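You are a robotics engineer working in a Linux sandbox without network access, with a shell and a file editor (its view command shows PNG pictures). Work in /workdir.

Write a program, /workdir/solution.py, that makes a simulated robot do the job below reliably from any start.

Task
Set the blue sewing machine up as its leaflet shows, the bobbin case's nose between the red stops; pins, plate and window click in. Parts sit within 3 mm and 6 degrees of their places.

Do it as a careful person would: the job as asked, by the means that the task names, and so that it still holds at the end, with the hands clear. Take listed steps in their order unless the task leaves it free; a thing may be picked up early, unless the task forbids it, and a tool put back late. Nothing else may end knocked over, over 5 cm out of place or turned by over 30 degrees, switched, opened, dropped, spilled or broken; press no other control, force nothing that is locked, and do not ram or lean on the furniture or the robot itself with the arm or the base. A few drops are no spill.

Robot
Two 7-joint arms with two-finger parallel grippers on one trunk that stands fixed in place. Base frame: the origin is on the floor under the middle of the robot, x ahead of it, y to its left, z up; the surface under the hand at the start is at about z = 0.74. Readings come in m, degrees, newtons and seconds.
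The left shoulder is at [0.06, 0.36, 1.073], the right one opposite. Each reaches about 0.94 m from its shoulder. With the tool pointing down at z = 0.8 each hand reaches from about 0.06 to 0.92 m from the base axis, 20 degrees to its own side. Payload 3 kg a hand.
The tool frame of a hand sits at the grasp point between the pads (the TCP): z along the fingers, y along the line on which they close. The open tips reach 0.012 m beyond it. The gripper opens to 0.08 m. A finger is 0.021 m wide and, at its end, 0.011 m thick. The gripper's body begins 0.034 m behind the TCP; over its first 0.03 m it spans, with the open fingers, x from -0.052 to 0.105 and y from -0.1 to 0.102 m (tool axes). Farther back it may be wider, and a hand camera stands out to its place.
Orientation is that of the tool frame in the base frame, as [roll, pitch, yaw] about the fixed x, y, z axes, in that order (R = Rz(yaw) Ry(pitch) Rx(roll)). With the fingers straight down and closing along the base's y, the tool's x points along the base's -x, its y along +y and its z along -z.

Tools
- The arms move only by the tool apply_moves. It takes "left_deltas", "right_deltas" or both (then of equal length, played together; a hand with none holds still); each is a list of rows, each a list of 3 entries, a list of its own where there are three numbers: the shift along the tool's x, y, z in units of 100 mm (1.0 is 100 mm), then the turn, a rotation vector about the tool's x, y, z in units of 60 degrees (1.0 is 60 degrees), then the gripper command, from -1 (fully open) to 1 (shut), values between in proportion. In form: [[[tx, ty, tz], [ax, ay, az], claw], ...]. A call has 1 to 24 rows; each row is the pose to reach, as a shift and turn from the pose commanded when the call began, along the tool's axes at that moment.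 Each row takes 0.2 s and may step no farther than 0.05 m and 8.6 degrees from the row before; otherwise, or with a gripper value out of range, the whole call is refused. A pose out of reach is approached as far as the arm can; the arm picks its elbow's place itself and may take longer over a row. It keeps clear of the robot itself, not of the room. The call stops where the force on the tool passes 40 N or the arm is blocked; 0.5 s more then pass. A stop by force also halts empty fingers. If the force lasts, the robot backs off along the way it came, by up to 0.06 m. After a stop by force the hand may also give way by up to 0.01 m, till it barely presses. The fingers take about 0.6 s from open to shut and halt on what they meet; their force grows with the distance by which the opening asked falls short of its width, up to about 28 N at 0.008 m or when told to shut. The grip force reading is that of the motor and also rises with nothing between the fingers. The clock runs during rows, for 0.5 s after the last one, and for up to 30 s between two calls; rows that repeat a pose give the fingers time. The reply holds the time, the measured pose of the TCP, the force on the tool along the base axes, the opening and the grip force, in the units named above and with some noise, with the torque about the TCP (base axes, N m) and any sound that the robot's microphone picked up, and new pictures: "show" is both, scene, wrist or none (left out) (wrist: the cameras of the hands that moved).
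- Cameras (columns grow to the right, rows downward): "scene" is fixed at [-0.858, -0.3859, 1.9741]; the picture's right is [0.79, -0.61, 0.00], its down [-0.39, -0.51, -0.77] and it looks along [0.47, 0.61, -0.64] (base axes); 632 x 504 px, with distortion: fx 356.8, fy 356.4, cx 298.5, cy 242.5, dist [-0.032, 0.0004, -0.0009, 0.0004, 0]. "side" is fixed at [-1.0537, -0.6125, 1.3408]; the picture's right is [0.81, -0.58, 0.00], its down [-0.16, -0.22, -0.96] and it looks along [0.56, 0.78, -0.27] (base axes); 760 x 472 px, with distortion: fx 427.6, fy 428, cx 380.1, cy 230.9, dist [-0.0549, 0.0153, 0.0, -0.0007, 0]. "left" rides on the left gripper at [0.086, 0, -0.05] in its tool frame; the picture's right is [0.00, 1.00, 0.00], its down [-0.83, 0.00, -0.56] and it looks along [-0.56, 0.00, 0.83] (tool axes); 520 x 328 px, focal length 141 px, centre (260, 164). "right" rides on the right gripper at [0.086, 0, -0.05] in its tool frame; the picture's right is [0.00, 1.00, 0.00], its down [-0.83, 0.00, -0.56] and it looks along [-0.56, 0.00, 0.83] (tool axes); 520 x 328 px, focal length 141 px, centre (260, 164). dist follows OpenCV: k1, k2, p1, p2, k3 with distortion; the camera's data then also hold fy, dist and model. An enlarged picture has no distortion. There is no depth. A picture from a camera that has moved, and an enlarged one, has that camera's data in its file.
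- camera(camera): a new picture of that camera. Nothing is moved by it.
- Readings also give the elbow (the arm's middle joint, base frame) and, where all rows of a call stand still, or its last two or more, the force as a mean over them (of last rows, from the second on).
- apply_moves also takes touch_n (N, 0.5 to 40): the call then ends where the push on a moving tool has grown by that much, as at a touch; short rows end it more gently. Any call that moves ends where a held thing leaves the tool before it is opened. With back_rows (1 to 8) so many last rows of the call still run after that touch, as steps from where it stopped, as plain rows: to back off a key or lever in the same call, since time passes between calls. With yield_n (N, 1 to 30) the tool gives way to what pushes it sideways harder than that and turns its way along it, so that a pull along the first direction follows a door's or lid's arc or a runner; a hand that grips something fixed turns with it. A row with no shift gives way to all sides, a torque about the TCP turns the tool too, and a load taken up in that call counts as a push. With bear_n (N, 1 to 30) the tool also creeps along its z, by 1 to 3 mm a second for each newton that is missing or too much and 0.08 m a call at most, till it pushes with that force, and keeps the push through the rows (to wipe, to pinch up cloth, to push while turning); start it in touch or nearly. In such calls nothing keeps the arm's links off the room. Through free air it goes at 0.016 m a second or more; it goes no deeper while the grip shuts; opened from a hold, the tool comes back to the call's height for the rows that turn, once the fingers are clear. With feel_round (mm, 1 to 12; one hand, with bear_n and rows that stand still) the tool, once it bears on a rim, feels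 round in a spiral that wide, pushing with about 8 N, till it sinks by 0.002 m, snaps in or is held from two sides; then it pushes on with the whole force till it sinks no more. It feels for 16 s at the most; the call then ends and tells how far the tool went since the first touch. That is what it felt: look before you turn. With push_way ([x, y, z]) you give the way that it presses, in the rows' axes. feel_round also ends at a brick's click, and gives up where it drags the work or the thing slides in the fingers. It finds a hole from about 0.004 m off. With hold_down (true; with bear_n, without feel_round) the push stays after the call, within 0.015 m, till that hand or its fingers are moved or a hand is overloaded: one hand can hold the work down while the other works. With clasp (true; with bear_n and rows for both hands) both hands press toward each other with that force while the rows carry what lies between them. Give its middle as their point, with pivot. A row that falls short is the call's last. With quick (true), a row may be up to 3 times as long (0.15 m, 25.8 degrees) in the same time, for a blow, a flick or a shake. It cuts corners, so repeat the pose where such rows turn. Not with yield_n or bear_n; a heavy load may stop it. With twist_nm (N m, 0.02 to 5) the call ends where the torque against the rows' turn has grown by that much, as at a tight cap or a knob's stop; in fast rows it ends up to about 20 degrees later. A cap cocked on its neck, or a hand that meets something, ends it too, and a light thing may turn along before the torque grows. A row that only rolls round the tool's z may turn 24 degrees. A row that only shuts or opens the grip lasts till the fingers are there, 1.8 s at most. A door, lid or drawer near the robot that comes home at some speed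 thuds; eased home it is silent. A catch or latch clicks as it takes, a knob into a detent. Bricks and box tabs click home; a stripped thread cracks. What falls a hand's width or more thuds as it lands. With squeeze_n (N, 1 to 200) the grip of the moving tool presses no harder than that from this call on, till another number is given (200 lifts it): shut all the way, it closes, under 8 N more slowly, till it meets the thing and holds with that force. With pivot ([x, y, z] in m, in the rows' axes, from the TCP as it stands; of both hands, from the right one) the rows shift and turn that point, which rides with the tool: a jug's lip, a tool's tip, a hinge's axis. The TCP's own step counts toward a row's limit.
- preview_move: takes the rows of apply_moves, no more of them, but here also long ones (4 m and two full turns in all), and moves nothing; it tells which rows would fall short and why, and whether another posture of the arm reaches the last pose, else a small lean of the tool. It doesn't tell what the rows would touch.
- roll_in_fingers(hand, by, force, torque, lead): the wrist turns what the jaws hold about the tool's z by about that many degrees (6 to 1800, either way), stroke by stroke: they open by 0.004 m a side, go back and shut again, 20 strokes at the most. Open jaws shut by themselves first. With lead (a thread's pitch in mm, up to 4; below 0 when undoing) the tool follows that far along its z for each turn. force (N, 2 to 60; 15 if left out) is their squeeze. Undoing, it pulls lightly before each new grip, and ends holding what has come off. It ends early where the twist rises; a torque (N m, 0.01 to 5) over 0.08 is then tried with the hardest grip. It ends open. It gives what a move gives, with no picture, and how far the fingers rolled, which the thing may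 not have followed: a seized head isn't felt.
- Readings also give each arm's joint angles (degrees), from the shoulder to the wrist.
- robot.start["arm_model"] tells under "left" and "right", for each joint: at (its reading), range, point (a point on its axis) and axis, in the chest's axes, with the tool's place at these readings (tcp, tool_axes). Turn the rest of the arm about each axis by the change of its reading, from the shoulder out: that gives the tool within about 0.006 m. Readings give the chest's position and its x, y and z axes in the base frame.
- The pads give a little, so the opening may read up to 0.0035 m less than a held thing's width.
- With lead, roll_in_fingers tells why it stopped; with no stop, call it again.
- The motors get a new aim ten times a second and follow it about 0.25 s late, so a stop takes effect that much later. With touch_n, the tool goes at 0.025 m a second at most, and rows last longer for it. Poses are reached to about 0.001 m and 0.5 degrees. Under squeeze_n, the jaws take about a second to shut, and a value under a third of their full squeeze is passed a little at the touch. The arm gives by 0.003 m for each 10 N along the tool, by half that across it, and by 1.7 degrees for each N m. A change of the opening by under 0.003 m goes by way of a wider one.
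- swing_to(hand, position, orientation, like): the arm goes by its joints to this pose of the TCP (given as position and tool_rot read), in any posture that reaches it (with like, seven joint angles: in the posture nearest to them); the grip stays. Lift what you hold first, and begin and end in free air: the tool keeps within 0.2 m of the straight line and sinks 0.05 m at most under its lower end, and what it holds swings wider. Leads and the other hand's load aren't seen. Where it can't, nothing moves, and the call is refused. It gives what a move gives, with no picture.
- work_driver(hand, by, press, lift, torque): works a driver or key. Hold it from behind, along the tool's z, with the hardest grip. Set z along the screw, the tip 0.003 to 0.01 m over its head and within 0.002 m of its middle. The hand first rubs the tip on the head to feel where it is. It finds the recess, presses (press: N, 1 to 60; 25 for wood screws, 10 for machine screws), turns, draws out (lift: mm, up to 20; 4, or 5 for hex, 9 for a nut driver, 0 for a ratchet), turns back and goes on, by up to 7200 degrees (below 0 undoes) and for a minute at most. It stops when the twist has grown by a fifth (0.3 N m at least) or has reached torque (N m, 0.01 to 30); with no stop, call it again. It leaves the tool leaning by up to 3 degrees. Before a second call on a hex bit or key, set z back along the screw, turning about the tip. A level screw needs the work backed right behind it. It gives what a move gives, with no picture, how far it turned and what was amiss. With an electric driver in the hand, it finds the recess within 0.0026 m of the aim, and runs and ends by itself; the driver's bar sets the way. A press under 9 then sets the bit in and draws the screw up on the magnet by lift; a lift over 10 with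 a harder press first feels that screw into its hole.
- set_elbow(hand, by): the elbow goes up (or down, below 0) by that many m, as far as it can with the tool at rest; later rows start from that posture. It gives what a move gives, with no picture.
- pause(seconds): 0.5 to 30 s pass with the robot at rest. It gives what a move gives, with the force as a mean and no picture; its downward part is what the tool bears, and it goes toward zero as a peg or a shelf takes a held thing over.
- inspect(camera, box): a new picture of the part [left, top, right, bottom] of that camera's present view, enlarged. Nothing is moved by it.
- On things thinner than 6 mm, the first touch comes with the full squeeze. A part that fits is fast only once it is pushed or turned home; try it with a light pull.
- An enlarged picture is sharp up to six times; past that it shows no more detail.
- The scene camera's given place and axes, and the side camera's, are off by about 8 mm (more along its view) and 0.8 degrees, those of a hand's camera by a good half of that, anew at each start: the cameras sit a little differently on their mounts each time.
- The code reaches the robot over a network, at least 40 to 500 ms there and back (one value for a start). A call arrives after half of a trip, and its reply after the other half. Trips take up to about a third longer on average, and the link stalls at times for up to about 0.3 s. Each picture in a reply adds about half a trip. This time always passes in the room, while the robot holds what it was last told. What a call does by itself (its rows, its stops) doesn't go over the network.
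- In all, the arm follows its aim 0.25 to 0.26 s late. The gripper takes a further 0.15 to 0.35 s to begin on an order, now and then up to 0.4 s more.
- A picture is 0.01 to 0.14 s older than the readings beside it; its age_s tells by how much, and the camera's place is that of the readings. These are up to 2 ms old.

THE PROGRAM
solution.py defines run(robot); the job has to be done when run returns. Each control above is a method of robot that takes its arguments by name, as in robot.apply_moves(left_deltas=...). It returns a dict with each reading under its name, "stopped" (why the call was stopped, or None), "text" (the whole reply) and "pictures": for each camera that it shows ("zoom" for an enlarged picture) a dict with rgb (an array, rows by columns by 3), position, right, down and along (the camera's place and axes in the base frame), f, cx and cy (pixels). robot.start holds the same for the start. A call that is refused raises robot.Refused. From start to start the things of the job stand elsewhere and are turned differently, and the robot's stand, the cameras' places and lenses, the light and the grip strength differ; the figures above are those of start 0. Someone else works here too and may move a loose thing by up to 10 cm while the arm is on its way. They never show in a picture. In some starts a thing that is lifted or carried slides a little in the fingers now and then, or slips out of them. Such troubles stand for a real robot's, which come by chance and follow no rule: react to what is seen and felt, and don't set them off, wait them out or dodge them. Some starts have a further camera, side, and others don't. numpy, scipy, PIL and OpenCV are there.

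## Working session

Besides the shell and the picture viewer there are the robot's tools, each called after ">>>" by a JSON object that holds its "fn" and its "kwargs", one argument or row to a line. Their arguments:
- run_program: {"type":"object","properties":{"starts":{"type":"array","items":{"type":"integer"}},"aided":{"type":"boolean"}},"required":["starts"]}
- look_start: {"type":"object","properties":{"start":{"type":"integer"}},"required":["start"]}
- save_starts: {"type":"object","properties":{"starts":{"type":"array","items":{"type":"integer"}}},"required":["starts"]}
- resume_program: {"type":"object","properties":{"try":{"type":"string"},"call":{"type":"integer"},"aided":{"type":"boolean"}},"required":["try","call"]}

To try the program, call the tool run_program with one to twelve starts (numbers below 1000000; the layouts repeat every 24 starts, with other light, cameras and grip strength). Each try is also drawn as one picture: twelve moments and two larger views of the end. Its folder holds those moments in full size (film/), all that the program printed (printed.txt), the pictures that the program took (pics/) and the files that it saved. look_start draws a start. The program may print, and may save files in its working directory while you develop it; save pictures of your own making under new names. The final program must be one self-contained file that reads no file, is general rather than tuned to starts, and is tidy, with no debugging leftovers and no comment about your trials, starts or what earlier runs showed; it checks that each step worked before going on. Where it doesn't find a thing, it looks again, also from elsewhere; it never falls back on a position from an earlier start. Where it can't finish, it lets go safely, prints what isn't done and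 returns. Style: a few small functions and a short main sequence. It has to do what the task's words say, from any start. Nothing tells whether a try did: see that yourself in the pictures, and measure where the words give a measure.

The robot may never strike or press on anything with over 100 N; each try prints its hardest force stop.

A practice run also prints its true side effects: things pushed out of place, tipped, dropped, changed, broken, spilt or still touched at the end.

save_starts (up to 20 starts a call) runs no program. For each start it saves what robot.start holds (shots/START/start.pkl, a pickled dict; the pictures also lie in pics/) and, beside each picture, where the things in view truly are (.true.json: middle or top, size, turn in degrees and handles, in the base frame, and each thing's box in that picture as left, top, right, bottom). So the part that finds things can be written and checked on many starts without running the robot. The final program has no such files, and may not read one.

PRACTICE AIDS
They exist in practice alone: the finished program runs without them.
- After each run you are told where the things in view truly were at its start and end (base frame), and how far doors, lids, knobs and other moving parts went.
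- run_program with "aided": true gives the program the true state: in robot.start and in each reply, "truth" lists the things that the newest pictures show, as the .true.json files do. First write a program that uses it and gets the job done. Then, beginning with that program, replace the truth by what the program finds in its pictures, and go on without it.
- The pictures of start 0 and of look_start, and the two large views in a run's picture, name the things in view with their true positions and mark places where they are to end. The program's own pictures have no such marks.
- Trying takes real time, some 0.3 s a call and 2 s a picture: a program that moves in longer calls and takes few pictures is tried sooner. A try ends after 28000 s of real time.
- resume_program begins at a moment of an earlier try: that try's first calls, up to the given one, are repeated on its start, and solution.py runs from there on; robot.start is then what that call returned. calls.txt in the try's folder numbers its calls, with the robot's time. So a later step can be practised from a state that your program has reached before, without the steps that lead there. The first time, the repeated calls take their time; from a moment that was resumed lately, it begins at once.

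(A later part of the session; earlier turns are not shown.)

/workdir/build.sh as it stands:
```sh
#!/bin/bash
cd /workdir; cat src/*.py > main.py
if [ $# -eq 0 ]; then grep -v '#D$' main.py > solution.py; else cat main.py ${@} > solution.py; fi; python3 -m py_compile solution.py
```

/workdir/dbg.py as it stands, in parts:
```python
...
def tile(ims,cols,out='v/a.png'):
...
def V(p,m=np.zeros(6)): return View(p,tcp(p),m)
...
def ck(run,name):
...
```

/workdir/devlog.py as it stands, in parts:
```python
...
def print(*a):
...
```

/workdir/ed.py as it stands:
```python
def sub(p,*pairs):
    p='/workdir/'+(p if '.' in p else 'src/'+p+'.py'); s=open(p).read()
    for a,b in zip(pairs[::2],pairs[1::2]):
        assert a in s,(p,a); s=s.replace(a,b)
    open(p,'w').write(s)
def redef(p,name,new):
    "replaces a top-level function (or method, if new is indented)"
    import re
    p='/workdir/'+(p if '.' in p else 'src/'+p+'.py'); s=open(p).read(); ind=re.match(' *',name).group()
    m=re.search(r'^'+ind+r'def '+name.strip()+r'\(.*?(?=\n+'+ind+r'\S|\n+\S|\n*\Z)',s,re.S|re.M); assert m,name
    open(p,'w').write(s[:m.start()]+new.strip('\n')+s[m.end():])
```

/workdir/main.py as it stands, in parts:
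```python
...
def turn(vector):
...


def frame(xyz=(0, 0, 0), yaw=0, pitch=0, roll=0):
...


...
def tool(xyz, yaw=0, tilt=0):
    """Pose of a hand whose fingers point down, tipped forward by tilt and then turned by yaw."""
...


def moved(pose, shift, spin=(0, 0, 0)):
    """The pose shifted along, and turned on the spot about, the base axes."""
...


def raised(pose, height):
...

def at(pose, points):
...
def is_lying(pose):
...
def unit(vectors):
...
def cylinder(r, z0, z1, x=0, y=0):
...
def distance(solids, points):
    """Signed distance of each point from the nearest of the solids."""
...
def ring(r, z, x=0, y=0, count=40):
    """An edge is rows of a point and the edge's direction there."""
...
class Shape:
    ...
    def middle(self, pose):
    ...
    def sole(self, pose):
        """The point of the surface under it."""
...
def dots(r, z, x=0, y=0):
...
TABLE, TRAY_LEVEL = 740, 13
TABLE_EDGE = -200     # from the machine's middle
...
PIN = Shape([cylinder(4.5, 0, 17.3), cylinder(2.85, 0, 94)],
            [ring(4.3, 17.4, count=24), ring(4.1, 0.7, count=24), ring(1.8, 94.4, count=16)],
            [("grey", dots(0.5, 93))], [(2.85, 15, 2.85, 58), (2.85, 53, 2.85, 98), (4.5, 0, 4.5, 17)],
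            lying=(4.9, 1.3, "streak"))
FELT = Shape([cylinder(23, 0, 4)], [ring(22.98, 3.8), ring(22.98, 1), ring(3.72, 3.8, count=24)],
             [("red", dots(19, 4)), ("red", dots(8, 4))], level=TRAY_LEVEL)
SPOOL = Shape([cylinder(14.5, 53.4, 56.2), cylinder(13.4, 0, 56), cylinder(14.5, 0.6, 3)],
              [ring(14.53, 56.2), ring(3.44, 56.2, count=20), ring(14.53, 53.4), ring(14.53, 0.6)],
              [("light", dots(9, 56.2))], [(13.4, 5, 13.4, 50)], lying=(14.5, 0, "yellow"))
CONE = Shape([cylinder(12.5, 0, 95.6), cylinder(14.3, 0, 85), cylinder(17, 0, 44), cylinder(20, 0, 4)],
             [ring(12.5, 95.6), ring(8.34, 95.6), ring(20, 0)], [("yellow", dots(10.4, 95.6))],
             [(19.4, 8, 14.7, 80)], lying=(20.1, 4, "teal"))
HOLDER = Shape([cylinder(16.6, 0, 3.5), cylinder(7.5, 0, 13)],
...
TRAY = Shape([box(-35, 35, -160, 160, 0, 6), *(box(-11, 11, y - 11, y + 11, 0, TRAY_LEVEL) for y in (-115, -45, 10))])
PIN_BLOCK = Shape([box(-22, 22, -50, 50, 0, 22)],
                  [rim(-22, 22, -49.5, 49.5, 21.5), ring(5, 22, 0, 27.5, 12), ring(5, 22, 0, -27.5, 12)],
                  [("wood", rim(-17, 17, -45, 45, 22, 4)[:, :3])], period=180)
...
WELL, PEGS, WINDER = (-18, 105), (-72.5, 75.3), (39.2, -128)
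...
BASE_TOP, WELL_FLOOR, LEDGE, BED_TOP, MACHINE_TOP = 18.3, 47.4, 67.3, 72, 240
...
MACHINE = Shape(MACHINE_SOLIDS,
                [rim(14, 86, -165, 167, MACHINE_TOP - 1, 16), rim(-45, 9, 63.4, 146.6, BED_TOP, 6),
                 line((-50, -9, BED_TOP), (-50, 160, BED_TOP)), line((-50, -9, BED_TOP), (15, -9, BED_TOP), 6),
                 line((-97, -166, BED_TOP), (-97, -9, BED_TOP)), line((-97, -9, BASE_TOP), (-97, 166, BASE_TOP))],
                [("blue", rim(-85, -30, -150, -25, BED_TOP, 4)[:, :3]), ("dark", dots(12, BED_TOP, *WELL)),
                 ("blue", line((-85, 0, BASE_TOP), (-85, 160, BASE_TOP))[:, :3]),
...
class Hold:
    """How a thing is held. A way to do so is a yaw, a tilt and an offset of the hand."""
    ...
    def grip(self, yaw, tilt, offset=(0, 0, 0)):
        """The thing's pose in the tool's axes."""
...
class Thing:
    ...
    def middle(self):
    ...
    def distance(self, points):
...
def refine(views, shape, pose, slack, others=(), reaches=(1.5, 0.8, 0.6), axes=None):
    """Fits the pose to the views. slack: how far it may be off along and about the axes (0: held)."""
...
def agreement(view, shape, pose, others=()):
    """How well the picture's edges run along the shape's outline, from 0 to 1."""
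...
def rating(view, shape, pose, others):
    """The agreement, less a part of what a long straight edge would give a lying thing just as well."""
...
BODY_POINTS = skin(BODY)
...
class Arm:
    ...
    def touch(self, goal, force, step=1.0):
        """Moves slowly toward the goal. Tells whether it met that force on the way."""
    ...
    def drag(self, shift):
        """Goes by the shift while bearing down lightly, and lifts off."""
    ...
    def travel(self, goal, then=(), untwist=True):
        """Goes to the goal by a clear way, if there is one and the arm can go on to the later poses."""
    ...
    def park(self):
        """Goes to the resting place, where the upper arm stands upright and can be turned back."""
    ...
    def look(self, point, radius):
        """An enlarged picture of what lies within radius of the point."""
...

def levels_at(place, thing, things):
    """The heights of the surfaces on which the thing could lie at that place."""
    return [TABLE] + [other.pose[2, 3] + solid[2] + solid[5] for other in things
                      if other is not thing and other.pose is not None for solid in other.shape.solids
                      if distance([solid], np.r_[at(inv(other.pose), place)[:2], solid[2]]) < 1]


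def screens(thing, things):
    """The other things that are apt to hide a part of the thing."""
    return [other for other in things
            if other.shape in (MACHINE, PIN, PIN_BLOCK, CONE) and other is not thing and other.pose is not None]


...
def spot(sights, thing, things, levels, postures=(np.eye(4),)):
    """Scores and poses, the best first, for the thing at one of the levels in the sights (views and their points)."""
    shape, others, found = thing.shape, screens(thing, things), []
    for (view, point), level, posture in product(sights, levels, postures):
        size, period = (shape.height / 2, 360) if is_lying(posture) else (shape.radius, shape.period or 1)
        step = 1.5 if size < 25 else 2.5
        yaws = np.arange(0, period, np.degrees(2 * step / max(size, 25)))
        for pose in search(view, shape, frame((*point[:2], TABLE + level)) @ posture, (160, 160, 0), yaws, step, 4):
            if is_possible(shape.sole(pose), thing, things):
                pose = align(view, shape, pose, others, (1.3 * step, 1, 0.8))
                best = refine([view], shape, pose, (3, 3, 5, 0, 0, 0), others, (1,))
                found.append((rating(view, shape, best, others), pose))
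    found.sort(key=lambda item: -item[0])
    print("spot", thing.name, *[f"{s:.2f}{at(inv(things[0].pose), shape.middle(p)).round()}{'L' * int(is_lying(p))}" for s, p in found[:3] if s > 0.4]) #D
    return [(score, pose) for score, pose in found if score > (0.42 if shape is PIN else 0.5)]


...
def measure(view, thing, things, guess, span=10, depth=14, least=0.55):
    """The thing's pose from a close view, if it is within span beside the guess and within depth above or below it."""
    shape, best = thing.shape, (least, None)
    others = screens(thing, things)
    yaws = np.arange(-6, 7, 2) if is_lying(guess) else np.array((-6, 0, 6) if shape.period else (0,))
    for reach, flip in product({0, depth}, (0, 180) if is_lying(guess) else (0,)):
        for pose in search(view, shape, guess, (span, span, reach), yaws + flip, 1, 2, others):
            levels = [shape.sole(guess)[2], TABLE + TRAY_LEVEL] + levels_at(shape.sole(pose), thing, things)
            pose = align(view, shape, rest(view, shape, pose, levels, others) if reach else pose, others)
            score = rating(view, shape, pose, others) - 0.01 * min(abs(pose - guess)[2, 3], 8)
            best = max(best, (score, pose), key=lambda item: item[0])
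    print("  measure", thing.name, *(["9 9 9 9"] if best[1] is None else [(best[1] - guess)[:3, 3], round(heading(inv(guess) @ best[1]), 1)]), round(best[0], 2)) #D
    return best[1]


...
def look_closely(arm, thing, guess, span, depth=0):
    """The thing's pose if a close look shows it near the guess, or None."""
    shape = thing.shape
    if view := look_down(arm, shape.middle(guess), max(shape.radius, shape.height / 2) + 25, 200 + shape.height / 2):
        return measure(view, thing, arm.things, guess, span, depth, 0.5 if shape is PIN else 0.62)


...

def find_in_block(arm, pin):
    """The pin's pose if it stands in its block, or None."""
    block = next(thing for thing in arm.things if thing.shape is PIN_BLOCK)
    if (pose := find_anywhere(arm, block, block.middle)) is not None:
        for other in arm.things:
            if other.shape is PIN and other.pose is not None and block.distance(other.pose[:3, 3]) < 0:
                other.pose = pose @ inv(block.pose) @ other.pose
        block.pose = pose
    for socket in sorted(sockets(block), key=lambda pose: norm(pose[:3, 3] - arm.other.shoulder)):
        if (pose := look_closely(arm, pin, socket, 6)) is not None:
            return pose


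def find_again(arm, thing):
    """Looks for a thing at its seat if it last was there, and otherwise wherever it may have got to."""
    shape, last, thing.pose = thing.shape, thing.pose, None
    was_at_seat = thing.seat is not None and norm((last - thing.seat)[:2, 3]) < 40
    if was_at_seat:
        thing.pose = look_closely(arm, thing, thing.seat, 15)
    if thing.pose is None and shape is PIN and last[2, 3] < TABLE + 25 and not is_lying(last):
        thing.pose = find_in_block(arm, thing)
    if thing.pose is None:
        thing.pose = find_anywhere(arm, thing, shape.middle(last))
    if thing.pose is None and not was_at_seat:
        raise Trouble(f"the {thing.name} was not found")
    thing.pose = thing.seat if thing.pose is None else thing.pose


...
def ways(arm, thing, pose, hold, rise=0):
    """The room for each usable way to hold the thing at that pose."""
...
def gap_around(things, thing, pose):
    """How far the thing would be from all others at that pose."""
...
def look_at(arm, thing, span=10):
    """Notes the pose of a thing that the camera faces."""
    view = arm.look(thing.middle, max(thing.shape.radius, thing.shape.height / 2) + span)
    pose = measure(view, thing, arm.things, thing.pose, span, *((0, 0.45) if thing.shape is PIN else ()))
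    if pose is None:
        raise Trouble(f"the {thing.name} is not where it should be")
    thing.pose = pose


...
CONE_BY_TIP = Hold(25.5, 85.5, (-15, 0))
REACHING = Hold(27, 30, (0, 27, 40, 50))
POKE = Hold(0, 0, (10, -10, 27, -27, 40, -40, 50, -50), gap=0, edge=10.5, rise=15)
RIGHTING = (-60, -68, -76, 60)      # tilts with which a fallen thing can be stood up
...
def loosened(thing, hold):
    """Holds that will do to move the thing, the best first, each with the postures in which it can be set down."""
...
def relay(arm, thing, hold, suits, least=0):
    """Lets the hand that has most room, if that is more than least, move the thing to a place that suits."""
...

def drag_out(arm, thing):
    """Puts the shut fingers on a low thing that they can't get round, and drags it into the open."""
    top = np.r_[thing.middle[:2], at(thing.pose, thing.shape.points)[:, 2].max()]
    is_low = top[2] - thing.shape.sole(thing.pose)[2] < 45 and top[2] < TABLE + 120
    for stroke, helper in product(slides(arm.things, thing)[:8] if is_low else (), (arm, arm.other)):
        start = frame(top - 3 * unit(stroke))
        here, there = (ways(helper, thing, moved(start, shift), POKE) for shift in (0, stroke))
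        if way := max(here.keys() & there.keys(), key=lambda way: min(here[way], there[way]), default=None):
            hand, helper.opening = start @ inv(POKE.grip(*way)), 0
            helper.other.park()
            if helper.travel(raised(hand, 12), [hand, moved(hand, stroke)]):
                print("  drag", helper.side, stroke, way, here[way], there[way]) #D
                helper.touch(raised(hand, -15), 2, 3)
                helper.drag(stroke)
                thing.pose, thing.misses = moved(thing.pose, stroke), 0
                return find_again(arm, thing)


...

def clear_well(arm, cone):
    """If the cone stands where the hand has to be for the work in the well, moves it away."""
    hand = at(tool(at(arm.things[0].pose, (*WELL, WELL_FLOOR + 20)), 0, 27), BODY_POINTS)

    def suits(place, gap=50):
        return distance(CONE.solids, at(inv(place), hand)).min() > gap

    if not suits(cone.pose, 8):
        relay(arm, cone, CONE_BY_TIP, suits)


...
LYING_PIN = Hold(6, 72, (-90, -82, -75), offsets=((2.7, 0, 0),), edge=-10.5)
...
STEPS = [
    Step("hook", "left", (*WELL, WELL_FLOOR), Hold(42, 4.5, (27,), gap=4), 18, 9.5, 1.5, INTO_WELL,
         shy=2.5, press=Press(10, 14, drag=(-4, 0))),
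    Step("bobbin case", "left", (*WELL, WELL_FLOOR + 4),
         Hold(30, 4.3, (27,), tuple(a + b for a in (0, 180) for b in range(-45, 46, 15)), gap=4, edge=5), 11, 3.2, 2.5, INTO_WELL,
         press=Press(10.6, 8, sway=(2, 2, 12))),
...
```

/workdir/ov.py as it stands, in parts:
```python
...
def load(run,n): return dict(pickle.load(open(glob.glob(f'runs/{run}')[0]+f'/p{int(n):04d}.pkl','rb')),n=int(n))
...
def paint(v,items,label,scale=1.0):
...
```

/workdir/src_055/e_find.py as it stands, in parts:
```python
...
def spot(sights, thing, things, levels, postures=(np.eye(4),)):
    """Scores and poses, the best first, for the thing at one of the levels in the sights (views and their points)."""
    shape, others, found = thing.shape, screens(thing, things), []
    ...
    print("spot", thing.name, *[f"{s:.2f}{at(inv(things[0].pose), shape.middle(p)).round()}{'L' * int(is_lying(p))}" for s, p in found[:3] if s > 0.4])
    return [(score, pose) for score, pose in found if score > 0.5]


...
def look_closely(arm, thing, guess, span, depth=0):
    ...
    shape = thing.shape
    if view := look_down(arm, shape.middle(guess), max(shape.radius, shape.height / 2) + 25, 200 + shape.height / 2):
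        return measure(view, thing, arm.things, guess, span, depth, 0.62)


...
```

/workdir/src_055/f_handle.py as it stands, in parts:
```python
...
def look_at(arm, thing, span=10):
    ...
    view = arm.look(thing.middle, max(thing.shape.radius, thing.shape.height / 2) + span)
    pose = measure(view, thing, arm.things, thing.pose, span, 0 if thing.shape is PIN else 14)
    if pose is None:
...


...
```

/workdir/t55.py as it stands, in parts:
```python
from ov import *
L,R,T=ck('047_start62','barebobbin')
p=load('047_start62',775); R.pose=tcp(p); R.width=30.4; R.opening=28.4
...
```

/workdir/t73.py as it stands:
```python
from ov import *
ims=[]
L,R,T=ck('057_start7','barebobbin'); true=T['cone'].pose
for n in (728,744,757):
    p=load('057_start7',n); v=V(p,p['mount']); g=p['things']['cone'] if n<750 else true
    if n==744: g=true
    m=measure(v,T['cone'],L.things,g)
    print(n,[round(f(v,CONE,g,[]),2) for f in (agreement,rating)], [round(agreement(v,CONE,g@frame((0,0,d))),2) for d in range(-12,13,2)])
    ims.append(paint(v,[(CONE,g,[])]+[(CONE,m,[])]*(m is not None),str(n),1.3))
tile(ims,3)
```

View /workdir/v/a.png

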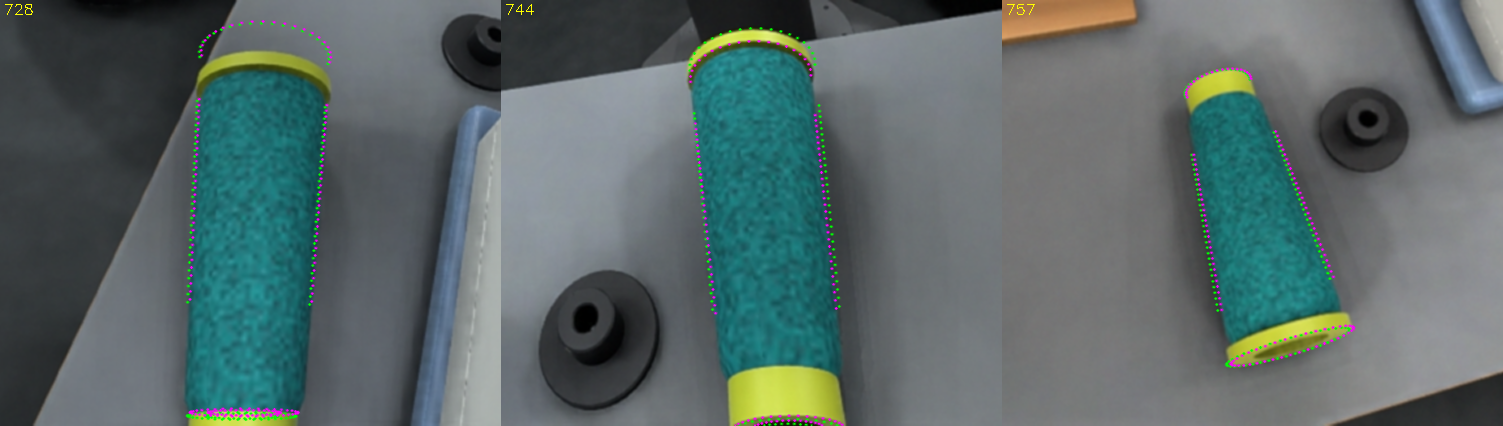

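```bash
cd /workdir && cat > e8.py <<'E'
from ed import *
sub('b_shapes','''             [ring(12.5, 95.6), ring(8.34, 95.6), ring(20, 0)], [("yellow", dots(10.4, 95.6))],
             [(19.4, 8, 14.7, 80)], lying=(20.1, 4, "teal"))''','''             [ring(12.5, 95.6), ring(8.34, 95.6), ring(12.5, 85.3, count=24), ring(20, 4, count=24), ring(20, 0)],
             [("yellow", dots(10.4, 95.6))], [(19.1, 8, 14.4, 80)], lying=(19.6, 4, "teal"))''')
sub('e_find','(MACHINE, PIN, PIN_BLOCK, CONE)','(MACHINE, PIN, PIN_BLOCK, CONE, FELT)',
 'span, depth, 0.5 if shape is PIN else 0.62)','span, depth, 0.62)','if score > (0.42 if shape is PIN else 0.5)]','if score > 0.5]',
 '''            best = max(best, (score, pose), key=lambda item: item[0])
''','''            if score > best[0] and shape.sole(pose)[2] > TABLE - 2:
                best = score, pose
''',
 '''    if thing.pose is None and shape is PIN and last[2, 3] < TABLE + 25 and not is_lying(last):
        thing.pose = find_in_block(arm, thing)
''','''    block = next(other for other in arm.things if other.shape is PIN_BLOCK)
    if thing.pose is None and shape is PIN and block.distance(last[:3, 3]) < 45 and not is_lying(last):
        thing.pose = find_in_block(arm, thing, block)
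''','def find_in_block(arm, pin):','def find_in_block(arm, pin, block):','''    block = next(thing for thing in arm.things if thing.shape is PIN_BLOCK)
''','')
sub('f_handle','max(thing.shape.radius, thing.shape.height / 2) + span)','max(thing.shape.radius, 0.6 * thing.shape.height) + span)',
 '''span, *((0, 0.45) if thing.shape is PIN else ()))''','''span, 0 if thing.shape is PIN else 14)''')
redef('f_handle','slides','''
def slides(arm, thing, hold):
    """Ways along which the thing can slide without running into anything, the best first."""
    def gap(stroke):
        return gap_around(arm.things, thing, moved(thing.pose, stroke))

    def merit(stroke):
        pose = moved(thing.pose, stroke)
        pose = raised(pose, max(levels_at(pose[:3, 3], thing, arm.things, 30)) - thing.shape.sole(pose)[2])
        rooms = [value for (loose, _), hand in product(loosened(thing, hold), (arm, arm.other))
                 for value in ways(hand, thing, pose, loose).values()]
        inland = at(inv(arm.things[0].pose), thing.shape.middle(pose))[0] - TABLE_EDGE
        return min(max(rooms, default=0), 8) + min(gap(stroke), 25, inland - 50) / 4 - norm(stroke) / 40

    least = min(gap(0), 3) - 2
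    strokes = [turn((0, 0, angle)) @ (length, 0, 0) for length in (25, 50, 80) for angle in range(0, 360, 30)]
    clear = [stroke for stroke in strokes if all(gap(stroke * k / 6) > least for k in range(1, 7))]
    return sorted(clear, key=merit, reverse=True)
''')
redef('f_handle','drag_out','''
def drag_out(arm, thing, hold):
    """Puts the shut fingers on a low thing that they can't get round, and drags it into the open."""
    top = np.r_[thing.middle[:2], at(thing.pose, thing.shape.points)[:, 2].max()]
    is_low = top[2] - thing.shape.sole(thing.pose)[2] < 45 and top[2] < TABLE + 120
    rim = 0 if is_lying(thing.pose) else 0.7 * min(thing.shape.solids[0][3:5])
    for stroke in slides(arm, thing, hold)[:12] if is_low else ():
        for shift, helper in product((-3, rim), (arm, arm.other)):
            start = frame(top + shift * unit(stroke))
            here, there = (ways(helper, thing, pose, POKE) for pose in (start, moved(start, stroke)))
            if way := max(here.keys() & there.keys(), key=lambda way: min(here[way], there[way]), default=None):
                hand, helper.opening = start @ inv(POKE.grip(*way)), 0
                helper.other.park()
                if helper.travel(raised(hand, 10), [hand, moved(hand, stroke)]):
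                    print("  drag", helper.side, stroke, way, here[way], there[way]) #D
                    helper.touch(raised(hand, -15), 2, 3)
                    helper.drag(stroke)
                    thing.pose, thing.misses = moved(thing.pose, stroke), 0
                    return find_again(arm, thing)
''')
redef('f_handle','clear_well','''
def clear_away(arm, tall, points, least):
    """If the tall thing stands on the table nearer than least to the points, moves it well away from them."""
    def suits(place, gap=least + 40):
        return distance(tall.shape.solids, at(inv(place), points)).min() > gap

    if tall.pose[2, 3] < TABLE + 10 and not suits(tall.pose, least):
        relay(arm, tall, CONE_BY_TIP if tall.shape is CONE else REACHING, suits)


def clear_well(arm, cone):
    """Makes room for the hand's work in the well."""
    clear_away(arm, cone, at(tool(at(arm.things[0].pose, (*WELL, WELL_FLOOR + 20)), 0, 27), BODY_POINTS), 8)
''')
sub('f_handle','''        drag_out(arm, thing)
''','''        for tall in (other for other in arm.things if other.shape in (SPOOL, CONE) and other is not thing):
            clear_away(arm, tall, np.array([thing.middle + (0, 0, 30)]), 60)
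        drag_out(arm, thing, hold)
''','POKE = Hold(0, 0, (10, -10, 27, -27, 40, -40, 50, -50), gap=0, edge=10.5, rise=15)','POKE = Hold(0, 0, (10, -10, 27, -27, 35, 43, -43, 50, -55), gap=0, edge=10.5, rise=10)')
sub('e_find','''def levels_at(place, thing, things):
    """The heights of the surfaces on which the thing could lie at that place."""
    return [TABLE] + [other.pose[2, 3] + solid[2] + solid[5] for other in things
                      if other is not thing and other.pose is not None for solid in other.shape.solids
                      if distance([solid], np.r_[at(inv(other.pose), place)[:2], solid[2]]) < 1]
''','''def levels_at(place, thing, things):
    """The heights of the surfaces on which the thing could lie at that place, or a little above or anywhere below."""
    levels = [other.pose[2, 3] + solid[2] + solid[5] for other in things
              if other is not thing and other.pose is not None and not is_lying(other.pose)
              for solid in other.shape.solids
              if distance([solid], np.r_[at(inv(other.pose), place)[:2], solid[2]]) < 1
              and other.pose[2, 3] + solid[2] - solid[5] < place[2] + 20]
    return [TABLE] + levels
''')
sub('f_handle','max(levels_at(pose[:3, 3], thing, arm.things, 30))','max(levels_at(thing.shape.sole(pose), thing, arm.things))')
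E
python3 e8.py; ./build.sh devlog.py; python3 t73.py; cat > t75.py <<'E'
from dbg import *
import time
class Bot:
    def preview_move(s,**k): return {'text':''}
def play(self,poses,**o): self.pose=poses[-1]
Arm.play=play; Arm.park=lambda s:None
import main; main.find_again=lambda *a:None
for run,c,name,hold in (('057_start9','leftpin','right pin',LYING_PIN),('057_start7','spoolholder','bare bobbin',STEPS[-2].hold),('055_start112','end','spool',None),('056_start3','leftfelt','left pin',None)):
    L,R,T=ck(run,c); pin=T[name]; L.robot=R.robot=Bot(); T['tray'].shape=TRAY
    M=inv(T['machine'].pose); t=time.time()
    print(run, at(M,pin.middle).round(), pin.pose[:3,2].round(2))
    drag_out(R,pin,hold)
    for h,_ in loosened(pin,hold):
        print('  ',h.tilts[:2],[[(k,float(round(v,1))) for k,v in sorted(ways(arm,pin,pin.pose,h).items(),key=lambda i:-i[1])[:1]] for arm in (L,R)])
    print(round(time.time()-t))
E
python3 t75.py
```

```text
  measure cone 9 9 9 9 0.55
728 [np.float64(0.35), np.float64(0.32)] [np.float64(0.14), np.float64(0.16), np.float64(0.17), np.float64(0.18), np.float64(0.2), np.float64(0.32), np.float64(0.35), np.float64(0.22), np.float64(0.32), np.float64(0.34), np.float64(0.35), np.float64(0.46), np.float64(0.29)]
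  measure cone 9 9 9 9 0.55
744 [np.float64(0.49), np.float64(0.44)] [np.float64(0.2), np.float64(0.33), np.float64(0.26), np.float64(0.28), np.float64(0.43), np.float64(0.4), np.float64(0.49), np.float64(0.41), np.float64(0.39), np.float64(0.37), np.float64(0.32), np.float64(0.29), np.float64(0.16)]
  measure cone [ 0.1 -1.   0. ] -0.0 0.8
757 [np.float64(0.86), np.float64(0.79)] [np.float64(0.4), np.float64(0.52), np.float64(0.55), np.float64(0.48), np.float64(0.61), np.float64(0.61), np.float64(0.86), np.float64(0.54), np.float64(0.6), np.float64(0.42), np.float64(0.45), np.float64(0.44), np.float64(0.41)]
057_start9 [-122.  177.    4.] [ 0.73  0.69 -0.02]
   (90, -90) [[], []]
   (70, -70) [[], []]
51
057_start7 [ -7. -63.  78.] [0. 0. 1.]
  drag right [-43.3  25.    0. ] (345, 43, (0, 0, 0)) 3.9764260147334447 6.104380788771751
   (0, 15) [[((345, 27, (0, 0, 5.599999999999999)), 6.8)], [((0, 15, (0, 0, 5.599999999999999)), 7.6)]]
30
055_start112 [ 62. 217.  14.] [-1.    0.05  0.  ]
  drag left [-43.3  25.    0. ] (255, 27, (0, 0, 0)) 10.445777517252875 10.8
   (-60, -68) [[], []]
   (90, -90) [[], []]
   (70, -70) [[], []]
   (0,) [[((300, 0, (0, 4, 0)), 0.3)], [((300, 0, (0, 4, 0)), 7.3)]]
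18
056_start3 [-59. 375.   4.] [-0.31  0.95 -0.02]
  drag left [ 25.  -43.3   0. ] (195, 27, (0, 0, 0)) 2.731583464299384 2.810548448801811
   (90, -90) [[((180, -90, (3, 0, 0)), 0.4)], [((0, 90, (3, 0, 0)), 0.4)]]
   (70, -70) [[], []]
12
```

```bash
cd /workdir && cat > t73.py <<'E'
from ov import *
L,R,T=ck('057_start7','barebobbin'); true=T['cone'].pose
ims=[]
for n in (728,744,757):
    p=load('057_start7',n); v=V(p,p['mount']); g=p['things']['cone']@frame((0,0,9)) if n<740 else true
    g=refine([v],CONE,g,(3,3,0,0,0,5),reaches=(3,2,1.5,.8))
    out=f'{n} {agreement(v,CONE,g):.2f} {rating(v,CONE,g,[]):.2f}'
    for e in CONE.edges: out+=' %.2f'%agreement(v,replace(CONE,edges=[e],flanks=[]),g)
    print(out)
    for z0,z1 in ((8,30),(30,55),(55,80)):
        r=lambda z:19.1+(z-8)*(14.4-19.1)/72
        print('   ',z0,[round(float(agreement(v,replace(CONE,edges=[],solids=[cylinder(5,0,90)],flanks=[(r(z0)+d,z0,r(z1)+d,z1)]),g)),2) for d in np.arange(-2,1.1,.5)])
    ims.append(paint(v,[(CONE,g,[])],str(n),1.3))
tile(ims,3)
E
python3 t73.py
```

```text
728 0.48 0.41 0.00 0.00 0.30 0.80 0.90
    8 [0.29, 0.45, 0.81, 0.94, 0.93, 0.72, 0.2]
    30 [0.32, 0.42, 0.79, 0.94, 0.93, 0.68, 0.13]
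    55 [0.39, 0.56, 0.8, 0.92, 0.89, 0.52, 0.15]
744 0.54 0.48 0.15 0.00 0.60 0.90 0.89
    8 [0.43, 0.66, 0.9, 0.97, 0.95, 0.71, 0.23]
    30 [0.25, 0.4, 0.79, 0.95, 0.93, 0.72, 0.34]
    55 [0.39, 0.63, 0.77, 0.94, 0.89, 0.6, 0.34]
757 0.89 0.80 0.96 0.00 0.26 0.73 0.74
    8 [0.35, 0.76, 0.94, 0.97, 0.98, 0.95, 0.73]
    30 [0.46, 0.82, 0.95, 0.97, 0.97, 0.92, 0.7]
    55 [0.58, 0.85, 0.95, 0.97, 0.96, 0.89, 0.62]
```

View /workdir/v/a.png

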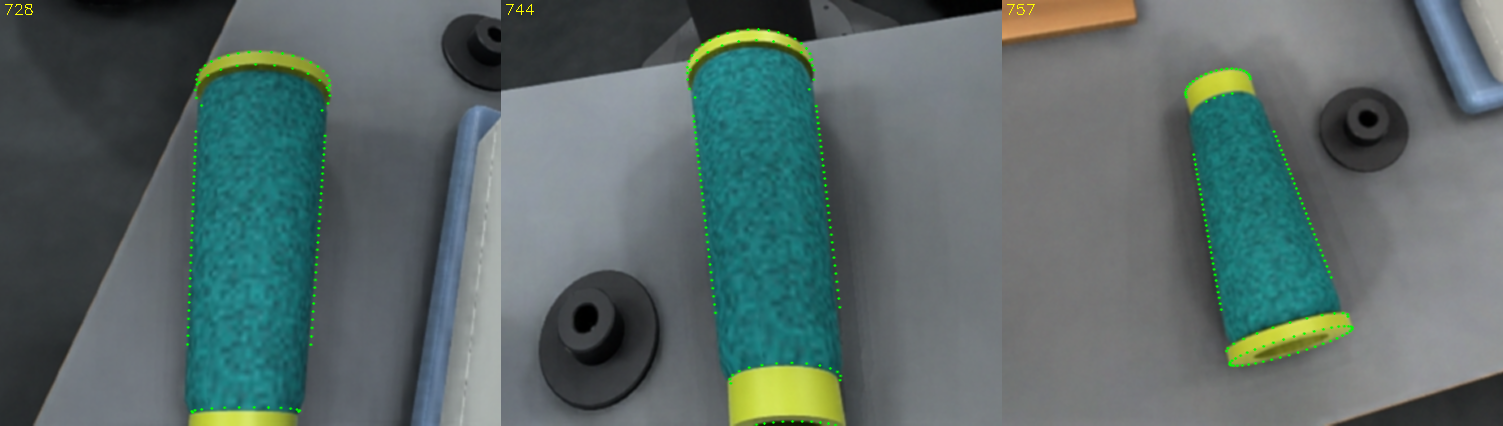

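```bash
cd /workdir && cat > e8.py <<'E'
from ed import *
sub('b_shapes','(19.1, 8, 14.4, 80)','(18.9, 8, 14.2, 80)')
sub('f_handle','''    view = arm.look(thing.middle, max(thing.shape.radius, 0.6 * thing.shape.height) + span)
''','''    view = arm.look(thing.middle, max(thing.shape.radius, thing.shape.height / 2) + span + 15 * is_lying(thing.pose))
''')
E
python3 e8.py; ./build.sh devlog.py d1.py
```

```text
(no output)
```

>>> {"fn": "run_program", "kwargs": {
  "starts": [132,100,113,114]
}}

```text
start 132: the program crashed; ended at 1133 s after 532 calls; force stops 0; side effects: none; picture: runs/058_start132/film.png
truly, at the start (base frame, m): rotary hook middle [0.615, 0.059, 0.746], turned 81.0 degrees; bobbin case middle [0.76, 0.032, 0.746], turned -90.0 degrees; wound bobbin middle [0.645, 0.207, 0.746], turned -124.0 degrees; bare bobbin middle [0.622, 0.288, 0.746], turned -91.0 degrees; flat-bed attachment middle [0.854, 0.296, 0.766], turned 108.0 degrees; spool felt middle [0.745, 0.184, 0.755], turned -91.0 degrees; spool felt middle [0.744, 0.114, 0.755], turned -91.0 degrees; sewing cone middle [0.637, 0.406, 0.788], turned 50.0 degrees; thread spool middle [0.857, -0.095, 0.768], turned 92.0 degrees; spool holder middle [0.58, 0.147, 0.746], turned 147.0 degrees; hook plate middle [0.746, 0.319, 0.755], turned -91.0 degrees; bobbin window middle [0.745, 0.239, 0.758], turned -91.0 degrees; spool pin middle [0.862, 0.144, 0.793], turned -101.0 degrees; spool pin middle [0.852, 0.09, 0.793], turned -101.0 degrees; blue sewing machine stitch dial middle [0.715, -0.312, 0.875], turned to 0.0 degrees (shut 0.0, open 240.0); blue sewing machine handwheel middle [0.758, -0.374, 0.925], turned to 0.0 degrees (shut 0.0, open 360.0)
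truly, at the end (base frame, m): rotary hook middle [0.69, -0.095, 0.793], turned 76.0 degrees; bobbin case middle [0.694, -0.095, 0.797], turned -88.0 degrees; wound bobbin middle [0.689, -0.096, 0.8], turned -114.0 degrees; bare bobbin middle [0.622, 0.288, 0.746], turned -91.0 degrees; flat-bed attachment middle [0.635, -0.125, 0.786], turned 90.0 degrees; spool felt middle [0.76, -0.181, 0.982], turned 180.0 degrees; spool felt middle [0.76, -0.261, 0.983], turned 179.0 degrees; sewing cone middle [0.638, 0.01, 0.788], turned 143.0 degrees; thread spool middle [0.599, 0.048, 0.768], turned 106.0 degrees; spool holder middle [0.58, 0.147, 0.746], turned 147.0 degrees; hook plate middle [0.69, -0.095, 0.81], turned -90.0 degrees; bobbin window middle [0.69, -0.095, 0.815], turned -90.0 degrees; spool pin middle [0.76, -0.261, 1.011], turned 106.0 degrees; spool pin middle [0.76, -0.181, 1.009], turned 120.0 degrees; blue sewing machine handwheel middle [0.758, -0.374, 0.925], turned to 0.0 degrees (shut 0.0, open 360.0); blue sewing machine stitch dial middle [0.715, -0.312, 0.875], turned to 0.0 degrees (shut 0.0, open 240.0)
truly, parts that move: blue sewing machine stitch dial turns from 0 (shut) to 240 (open) degrees: 0 at the start, 0 to 0 on the way, 0 at the end; blue sewing machine handwheel turns from 0 (shut) to 360 (open) degrees: 0 at the start, 0 to 0 on the way, 0 at the end
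Traceback (most recent call last):
  File "solution.py", line 1748, in run
    _run(Spy(robot)); dump('end')
    ~~~~^^^^^^^^^^^^
  File "solution.py", line 1684, in run
    carry_out(arms[step.side], parts[step.name], step, seat_of(step, parts))
    ~~~~~~~~~^^^^^^^^^^^^^^^^^^^^^^^^^^^^^^^^^^^^^^^^^^^^^^^^^^^^^^^^^^^^^^^
  File "solution.py", line 1743, in carry_out
    dump(part.name); _carry_out(arm, part, *a)
                     ~~~~~~~~~~^^^^^^^^^^^^^^^
  File "solution.py", line 1661, in carry_out
    bring(arm, part, step, seat)
    ~~~~~^^^^^^^^^^^^^^^^^^^^^^^
  File "solution.py", line 1584, in bring
    fetch(arm, part, hold, ways_in(arm, part, step, seat, hold))
    ~~~~~^^^^^^^^^^^^^^^^^^^^^^^^^^^^^^^^^^^^^^^^^^^^^^^^^^^^^^^
  File "solution.py", line 1324, in fetch
    if not pick(arm, thing, hold, there):
           ~~~~^^^^^^^^^^^^^^^^^^^^^^^^^
  File "solution.py", line 1156, in pick
    arm.other.park()
    ~~~~~~~~~~~~~~^^
  File "solution.py", line 760, in park
    self.note(self.robot.swing_to(hand=self.side, position=(rest[:3, 3] / 1000).tolist(),
              ~~~~~~~~~~~~~~~~~~~^^^^^^^^^^^^^^^^^^^^^^^^^^^^^^^^^^^^^^^^^^^^^^^^^^^^^^^^
  File "solution.py", line 1705, in call
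    rep = getattr(s.r, name)(**kw); s.n += 1
Refused: it found no way there; nothing moved

start 100: the program ran to its end; ended at 458 s after 317 calls; force stops 0; side effects: none; picture: runs/058_start100/film.png
truly, at the start (base frame, m): rotary hook middle [0.606, 0.027, 0.746], turned 94.0 degrees; bobbin case middle [0.566, 0.124, 0.746], turned 124.0 degrees; wound bobbin middle [0.595, 0.206, 0.746], turned -72.0 degrees; bare bobbin middle [0.567, 0.278, 0.746], turned -80.0 degrees; flat-bed attachment middle [0.783, 0.31, 0.766], turned -94.0 degrees; spool felt middle [0.687, 0.179, 0.755], turned -91.0 degrees; spool felt middle [0.685, 0.109, 0.755], turned -91.0 degrees; sewing cone middle [0.562, 0.399, 0.788], turned 119.0 degrees; thread spool middle [0.79, -0.059, 0.768], turned -96.0 degrees; spool holder middle [0.536, 0.191, 0.746], turned -104.0 degrees; hook plate middle [0.689, 0.314, 0.755], turned -91.0 degrees; bobbin window middle [0.688, 0.234, 0.758], turned -91.0 degrees; spool pin middle [0.791, 0.132, 0.793], turned -90.0 degrees; spool pin middle [0.791, 0.077, 0.793], turned -90.0 degrees; blue sewing machine stitch dial middle [0.665, -0.312, 0.875], turned to 0.0 degrees (shut 0.0, open 240.0); blue sewing machine handwheel middle [0.708, -0.374, 0.925], turned to 0.0 degrees (shut 0.0, open 360.0)
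truly, at the end (base frame, m): rotary hook middle [0.64, -0.095, 0.793], turned 134.0 degrees; bobbin case middle [0.593, 0.009, 0.746], turned -80.0 degrees; wound bobbin middle [0.595, 0.206, 0.746], turned -72.0 degrees; bare bobbin middle [0.567, 0.278, 0.746], turned -80.0 degrees; flat-bed attachment middle [0.783, 0.31, 0.766], turned -94.0 degrees; spool felt middle [0.687, 0.179, 0.755], turned -91.0 degrees; spool felt middle [0.685, 0.109, 0.755], turned -91.0 degrees; sewing cone middle [0.562, 0.399, 0.788], turned 119.0 degrees; thread spool middle [0.79, -0.059, 0.768], turned -96.0 degrees; spool holder middle [0.536, 0.191, 0.746], turned -104.0 degrees; hook plate middle [0.689, 0.314, 0.755], turned -91.0 degrees; bobbin window middle [0.688, 0.234, 0.758], turned -91.0 degrees; spool pin middle [0.791, 0.132, 0.793], turned -90.0 degrees; spool pin middle [0.791, 0.077, 0.793], turned -90.0 degrees; blue sewing machine handwheel middle [0.708, -0.374, 0.925], turned to 0.0 degrees (shut 0.0, open 360.0); blue sewing machine stitch dial middle [0.665, -0.312, 0.875], turned to 0.0 degrees (shut 0.0, open 240.0)
truly, parts that move: blue sewing machine stitch dial turns from 0 (shut) to 240 (open) degrees: 0 at the start, 0 to 0 on the way, 0 at the end; blue sewing machine handwheel turns from 0 (shut) to 360 (open) degrees: 0 at the start, 0 to 0 on the way, 0 at the end
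Stopped: the bobbin case could not be fitted. Not fitted: bobbin case, wound bobbin, plate, window, attachment, right pin, left pin, left felt, right felt, spool, cone, bare bobbin, spool holder.

start 113: the program ran to its end; ended at 1049 s after 557 calls; force stops 0; side effects: none; picture: runs/058_start113/film.png
truly, at the start (base frame, m): rotary hook middle [0.614, 0.229, 0.746], turned 5.0 degrees; bobbin case middle [0.667, -0.046, 0.746], turned 177.0 degrees; wound bobbin middle [0.626, 0.028, 0.746], turned 180.0 degrees; bare bobbin middle [0.582, 0.1, 0.746], turned -61.0 degrees; flat-bed attachment middle [0.821, 0.215, 0.766], turned -71.0 degrees; spool felt middle [0.705, 0.114, 0.755], turned -95.0 degrees; spool felt middle [0.699, 0.044, 0.755], turned -95.0 degrees; sewing cone middle [0.596, 0.311, 0.788], turned 68.0 degrees; thread spool middle [0.807, -0.13, 0.768], turned 154.0 degrees; spool holder middle [0.576, 0.0, 0.746], turned -43.0 degrees; hook plate middle [0.717, 0.249, 0.755], turned -95.0 degrees; bobbin window middle [0.71, 0.169, 0.758], turned -95.0 degrees; spool pin middle [0.795, 0.03, 0.793], turned -90.0 degrees; spool pin middle [0.795, -0.025, 0.793], turned -90.0 degrees; blue sewing machine middle [0.658, -0.3, 0.869], turned -90.0 degrees; blue sewing machine stitch dial middle [0.665, -0.412, 0.875], turned to 0.0 degrees (shut 0.0, open 240.0)
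truly, at the end (base frame, m): rotary hook middle [0.64, -0.195, 0.793], turned -43.0 degrees; bobbin case middle [0.646, -0.196, 0.797], turned -90.0 degrees; wound bobbin middle [0.64, -0.196, 0.8], turned -178.0 degrees; bare bobbin middle [0.697, -0.428, 0.989], turned 73.0 degrees; flat-bed attachment middle [0.585, -0.225, 0.786], turned -90.0 degrees; spool felt middle [0.71, -0.36, 0.982], turned 87.0 degrees; spool felt middle [0.711, -0.281, 0.982], turned -126.0 degrees; sewing cone middle [0.71, -0.28, 1.032], turned 67.0 degrees; thread spool middle [0.71, -0.36, 1.012], turned -19.0 degrees; spool holder middle [0.71, -0.361, 1.046], turned -102.0 degrees; hook plate middle [0.64, -0.195, 0.81], turned -90.0 degrees; bobbin window middle [0.64, -0.195, 0.815], turned -90.0 degrees; spool pin middle [0.71, -0.36, 1.01], turned 70.0 degrees; spool pin middle [0.71, -0.28, 1.009], turned 138.0 degrees; blue sewing machine handwheel middle [0.708, -0.474, 0.925], turned to -0.0 degrees (shut 0.0, open 360.0); blue sewing machine stitch dial middle [0.665, -0.412, 0.875], turned to 0.0 degrees (shut 0.0, open 240.0)
truly, parts that move: blue sewing machine stitch dial turns from 0 (shut) to 240 (open) degrees: 0 at the start, 0 to 0 on the way, 0 at the end; blue sewing machine handwheel turns from 0 (shut) to 360 (open) degrees: 0 at the start, 0 to 0 on the way, -0 at the end

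start 114: the program crashed; ended at 988 s after 454 calls; force stops 0; side effects: sm pin0 is still touched; picture: runs/058_start114/film.png
truly, at the start (base frame, m): rotary hook middle [0.562, -0.002, 0.746], turned -48.0 degrees; bobbin case middle [0.565, 0.091, 0.746], turned 111.0 degrees; wound bobbin middle [0.596, 0.178, 0.746], turned 0.0 degrees; bare bobbin middle [0.604, 0.324, 0.746], turned 42.0 degrees; flat-bed attachment middle [0.784, 0.282, 0.766], turned -96.0 degrees; spool felt middle [0.683, 0.097, 0.755], turned -94.0 degrees; spool felt middle [0.679, 0.027, 0.755], turned -94.0 degrees; sewing cone middle [0.536, 0.266, 0.788], turned -58.0 degrees; thread spool middle [0.809, -0.136, 0.768], turned 70.0 degrees; spool holder middle [0.546, 0.176, 0.746], turned 124.0 degrees; hook plate middle [0.692, 0.231, 0.755], turned -94.0 degrees; bobbin window middle [0.687, 0.151, 0.758], turned -94.0 degrees; spool pin middle [0.775, 0.068, 0.793], turned -87.0 degrees; spool pin middle [0.778, 0.013, 0.793], turned -87.0 degrees; blue sewing machine middle [0.658, -0.25, 0.869], turned -90.0 degrees; blue sewing machine stitch dial middle [0.665, -0.362, 0.875], turned to 0.0 degrees (shut 0.0, open 240.0)
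truly, at the end (base frame, m): rotary hook middle [0.64, -0.145, 0.793], turned -46.0 degrees; bobbin case middle [0.645, -0.145, 0.797], turned -90.0 degrees; wound bobbin middle [0.641, -0.144, 0.8], turned -64.0 degrees; bare bobbin middle [0.604, 0.324, 0.746], turned 42.0 degrees; flat-bed attachment middle [0.585, -0.175, 0.786], turned -90.0 degrees; spool felt middle [0.683, 0.097, 0.755], turned -94.0 degrees; spool felt middle [0.679, 0.027, 0.755], turned -94.0 degrees; sewing cone middle [0.589, -0.04, 0.788], turned -53.0 degrees; thread spool middle [0.754, -0.053, 0.768], turned 80.0 degrees; spool holder middle [0.546, 0.176, 0.746], turned 124.0 degrees; hook plate middle [0.64, -0.145, 0.81], turned -90.0 degrees; bobbin window middle [0.64, -0.145, 0.815], turned 90.0 degrees; spool pin middle [0.608, 0.131, 0.895], turned 179.0 degrees; spool pin middle [0.778, 0.013, 0.793], turned -87.0 degrees; small parts board middle [0.686, 0.141, 0.746], turned -94.0 degrees; spool pin block middle [0.777, 0.041, 0.751], turned -87.0 degrees
truly, parts that move: blue sewing machine stitch dial turns from 0 (shut) to 240 (open) degrees: 0 at the start, 0 to 0 on the way, 0 at the end; blue sewing machine handwheel turns from 0 (shut) to 360 (open) degrees: 0 at the start, 0 to 0 on the way, 0 at the end
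Traceback (most recent call last):
  File "solution.py", line 1748, in run
    _run(Spy(robot)); dump('end')
    ~~~~^^^^^^^^^^^^
  File "solution.py", line 1684, in run
    carry_out(arms[step.side], parts[step.name], step, seat_of(step, parts))
    ~~~~~~~~~^^^^^^^^^^^^^^^^^^^^^^^^^^^^^^^^^^^^^^^^^^^^^^^^^^^^^^^^^^^^^^^
  File "solution.py", line 1743, in carry_out
    dump(part.name); _carry_out(arm, part, *a)
                     ~~~~~~~~~~^^^^^^^^^^^^^^^
  File "solution.py", line 1661, in carry_out
    bring(arm, part, step, seat)
    ~~~~~^^^^^^^^^^^^^^^^^^^^^^^
  File "solution.py", line 1581, in bring
    take_pin(arm, part, step, seat)
    ~~~~~~~~^^^^^^^^^^^^^^^^^^^^^^^
  File "solution.py", line 1575, in take_pin
    hand_over(helper, step.hold, step.hold.grip(*max(there, key=there.get)))
    ~~~~~~~~~^^^^^^^^^^^^^^^^^^^^^^^^^^^^^^^^^^^^^^^^^^^^^^^^^^^^^^^^^^^^^^^
  File "solution.py", line 1379, in hand_over
    giver.park()
    ~~~~~~~~~~^^
  File "solution.py", line 760, in park
    self.note(self.robot.swing_to(hand=self.side, position=(rest[:3, 3] / 1000).tolist(),
              ~~~~~~~~~~~~~~~~~~~^^^^^^^^^^^^^^^^^^^^^^^^^^^^^^^^^^^^^^^^^^^^^^^^^^^^^^^^
  File "solution.py", line 1705, in call
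    rep = getattr(s.r, name)(**kw); s.n += 1
Refused: it found no way there; nothing moved
```

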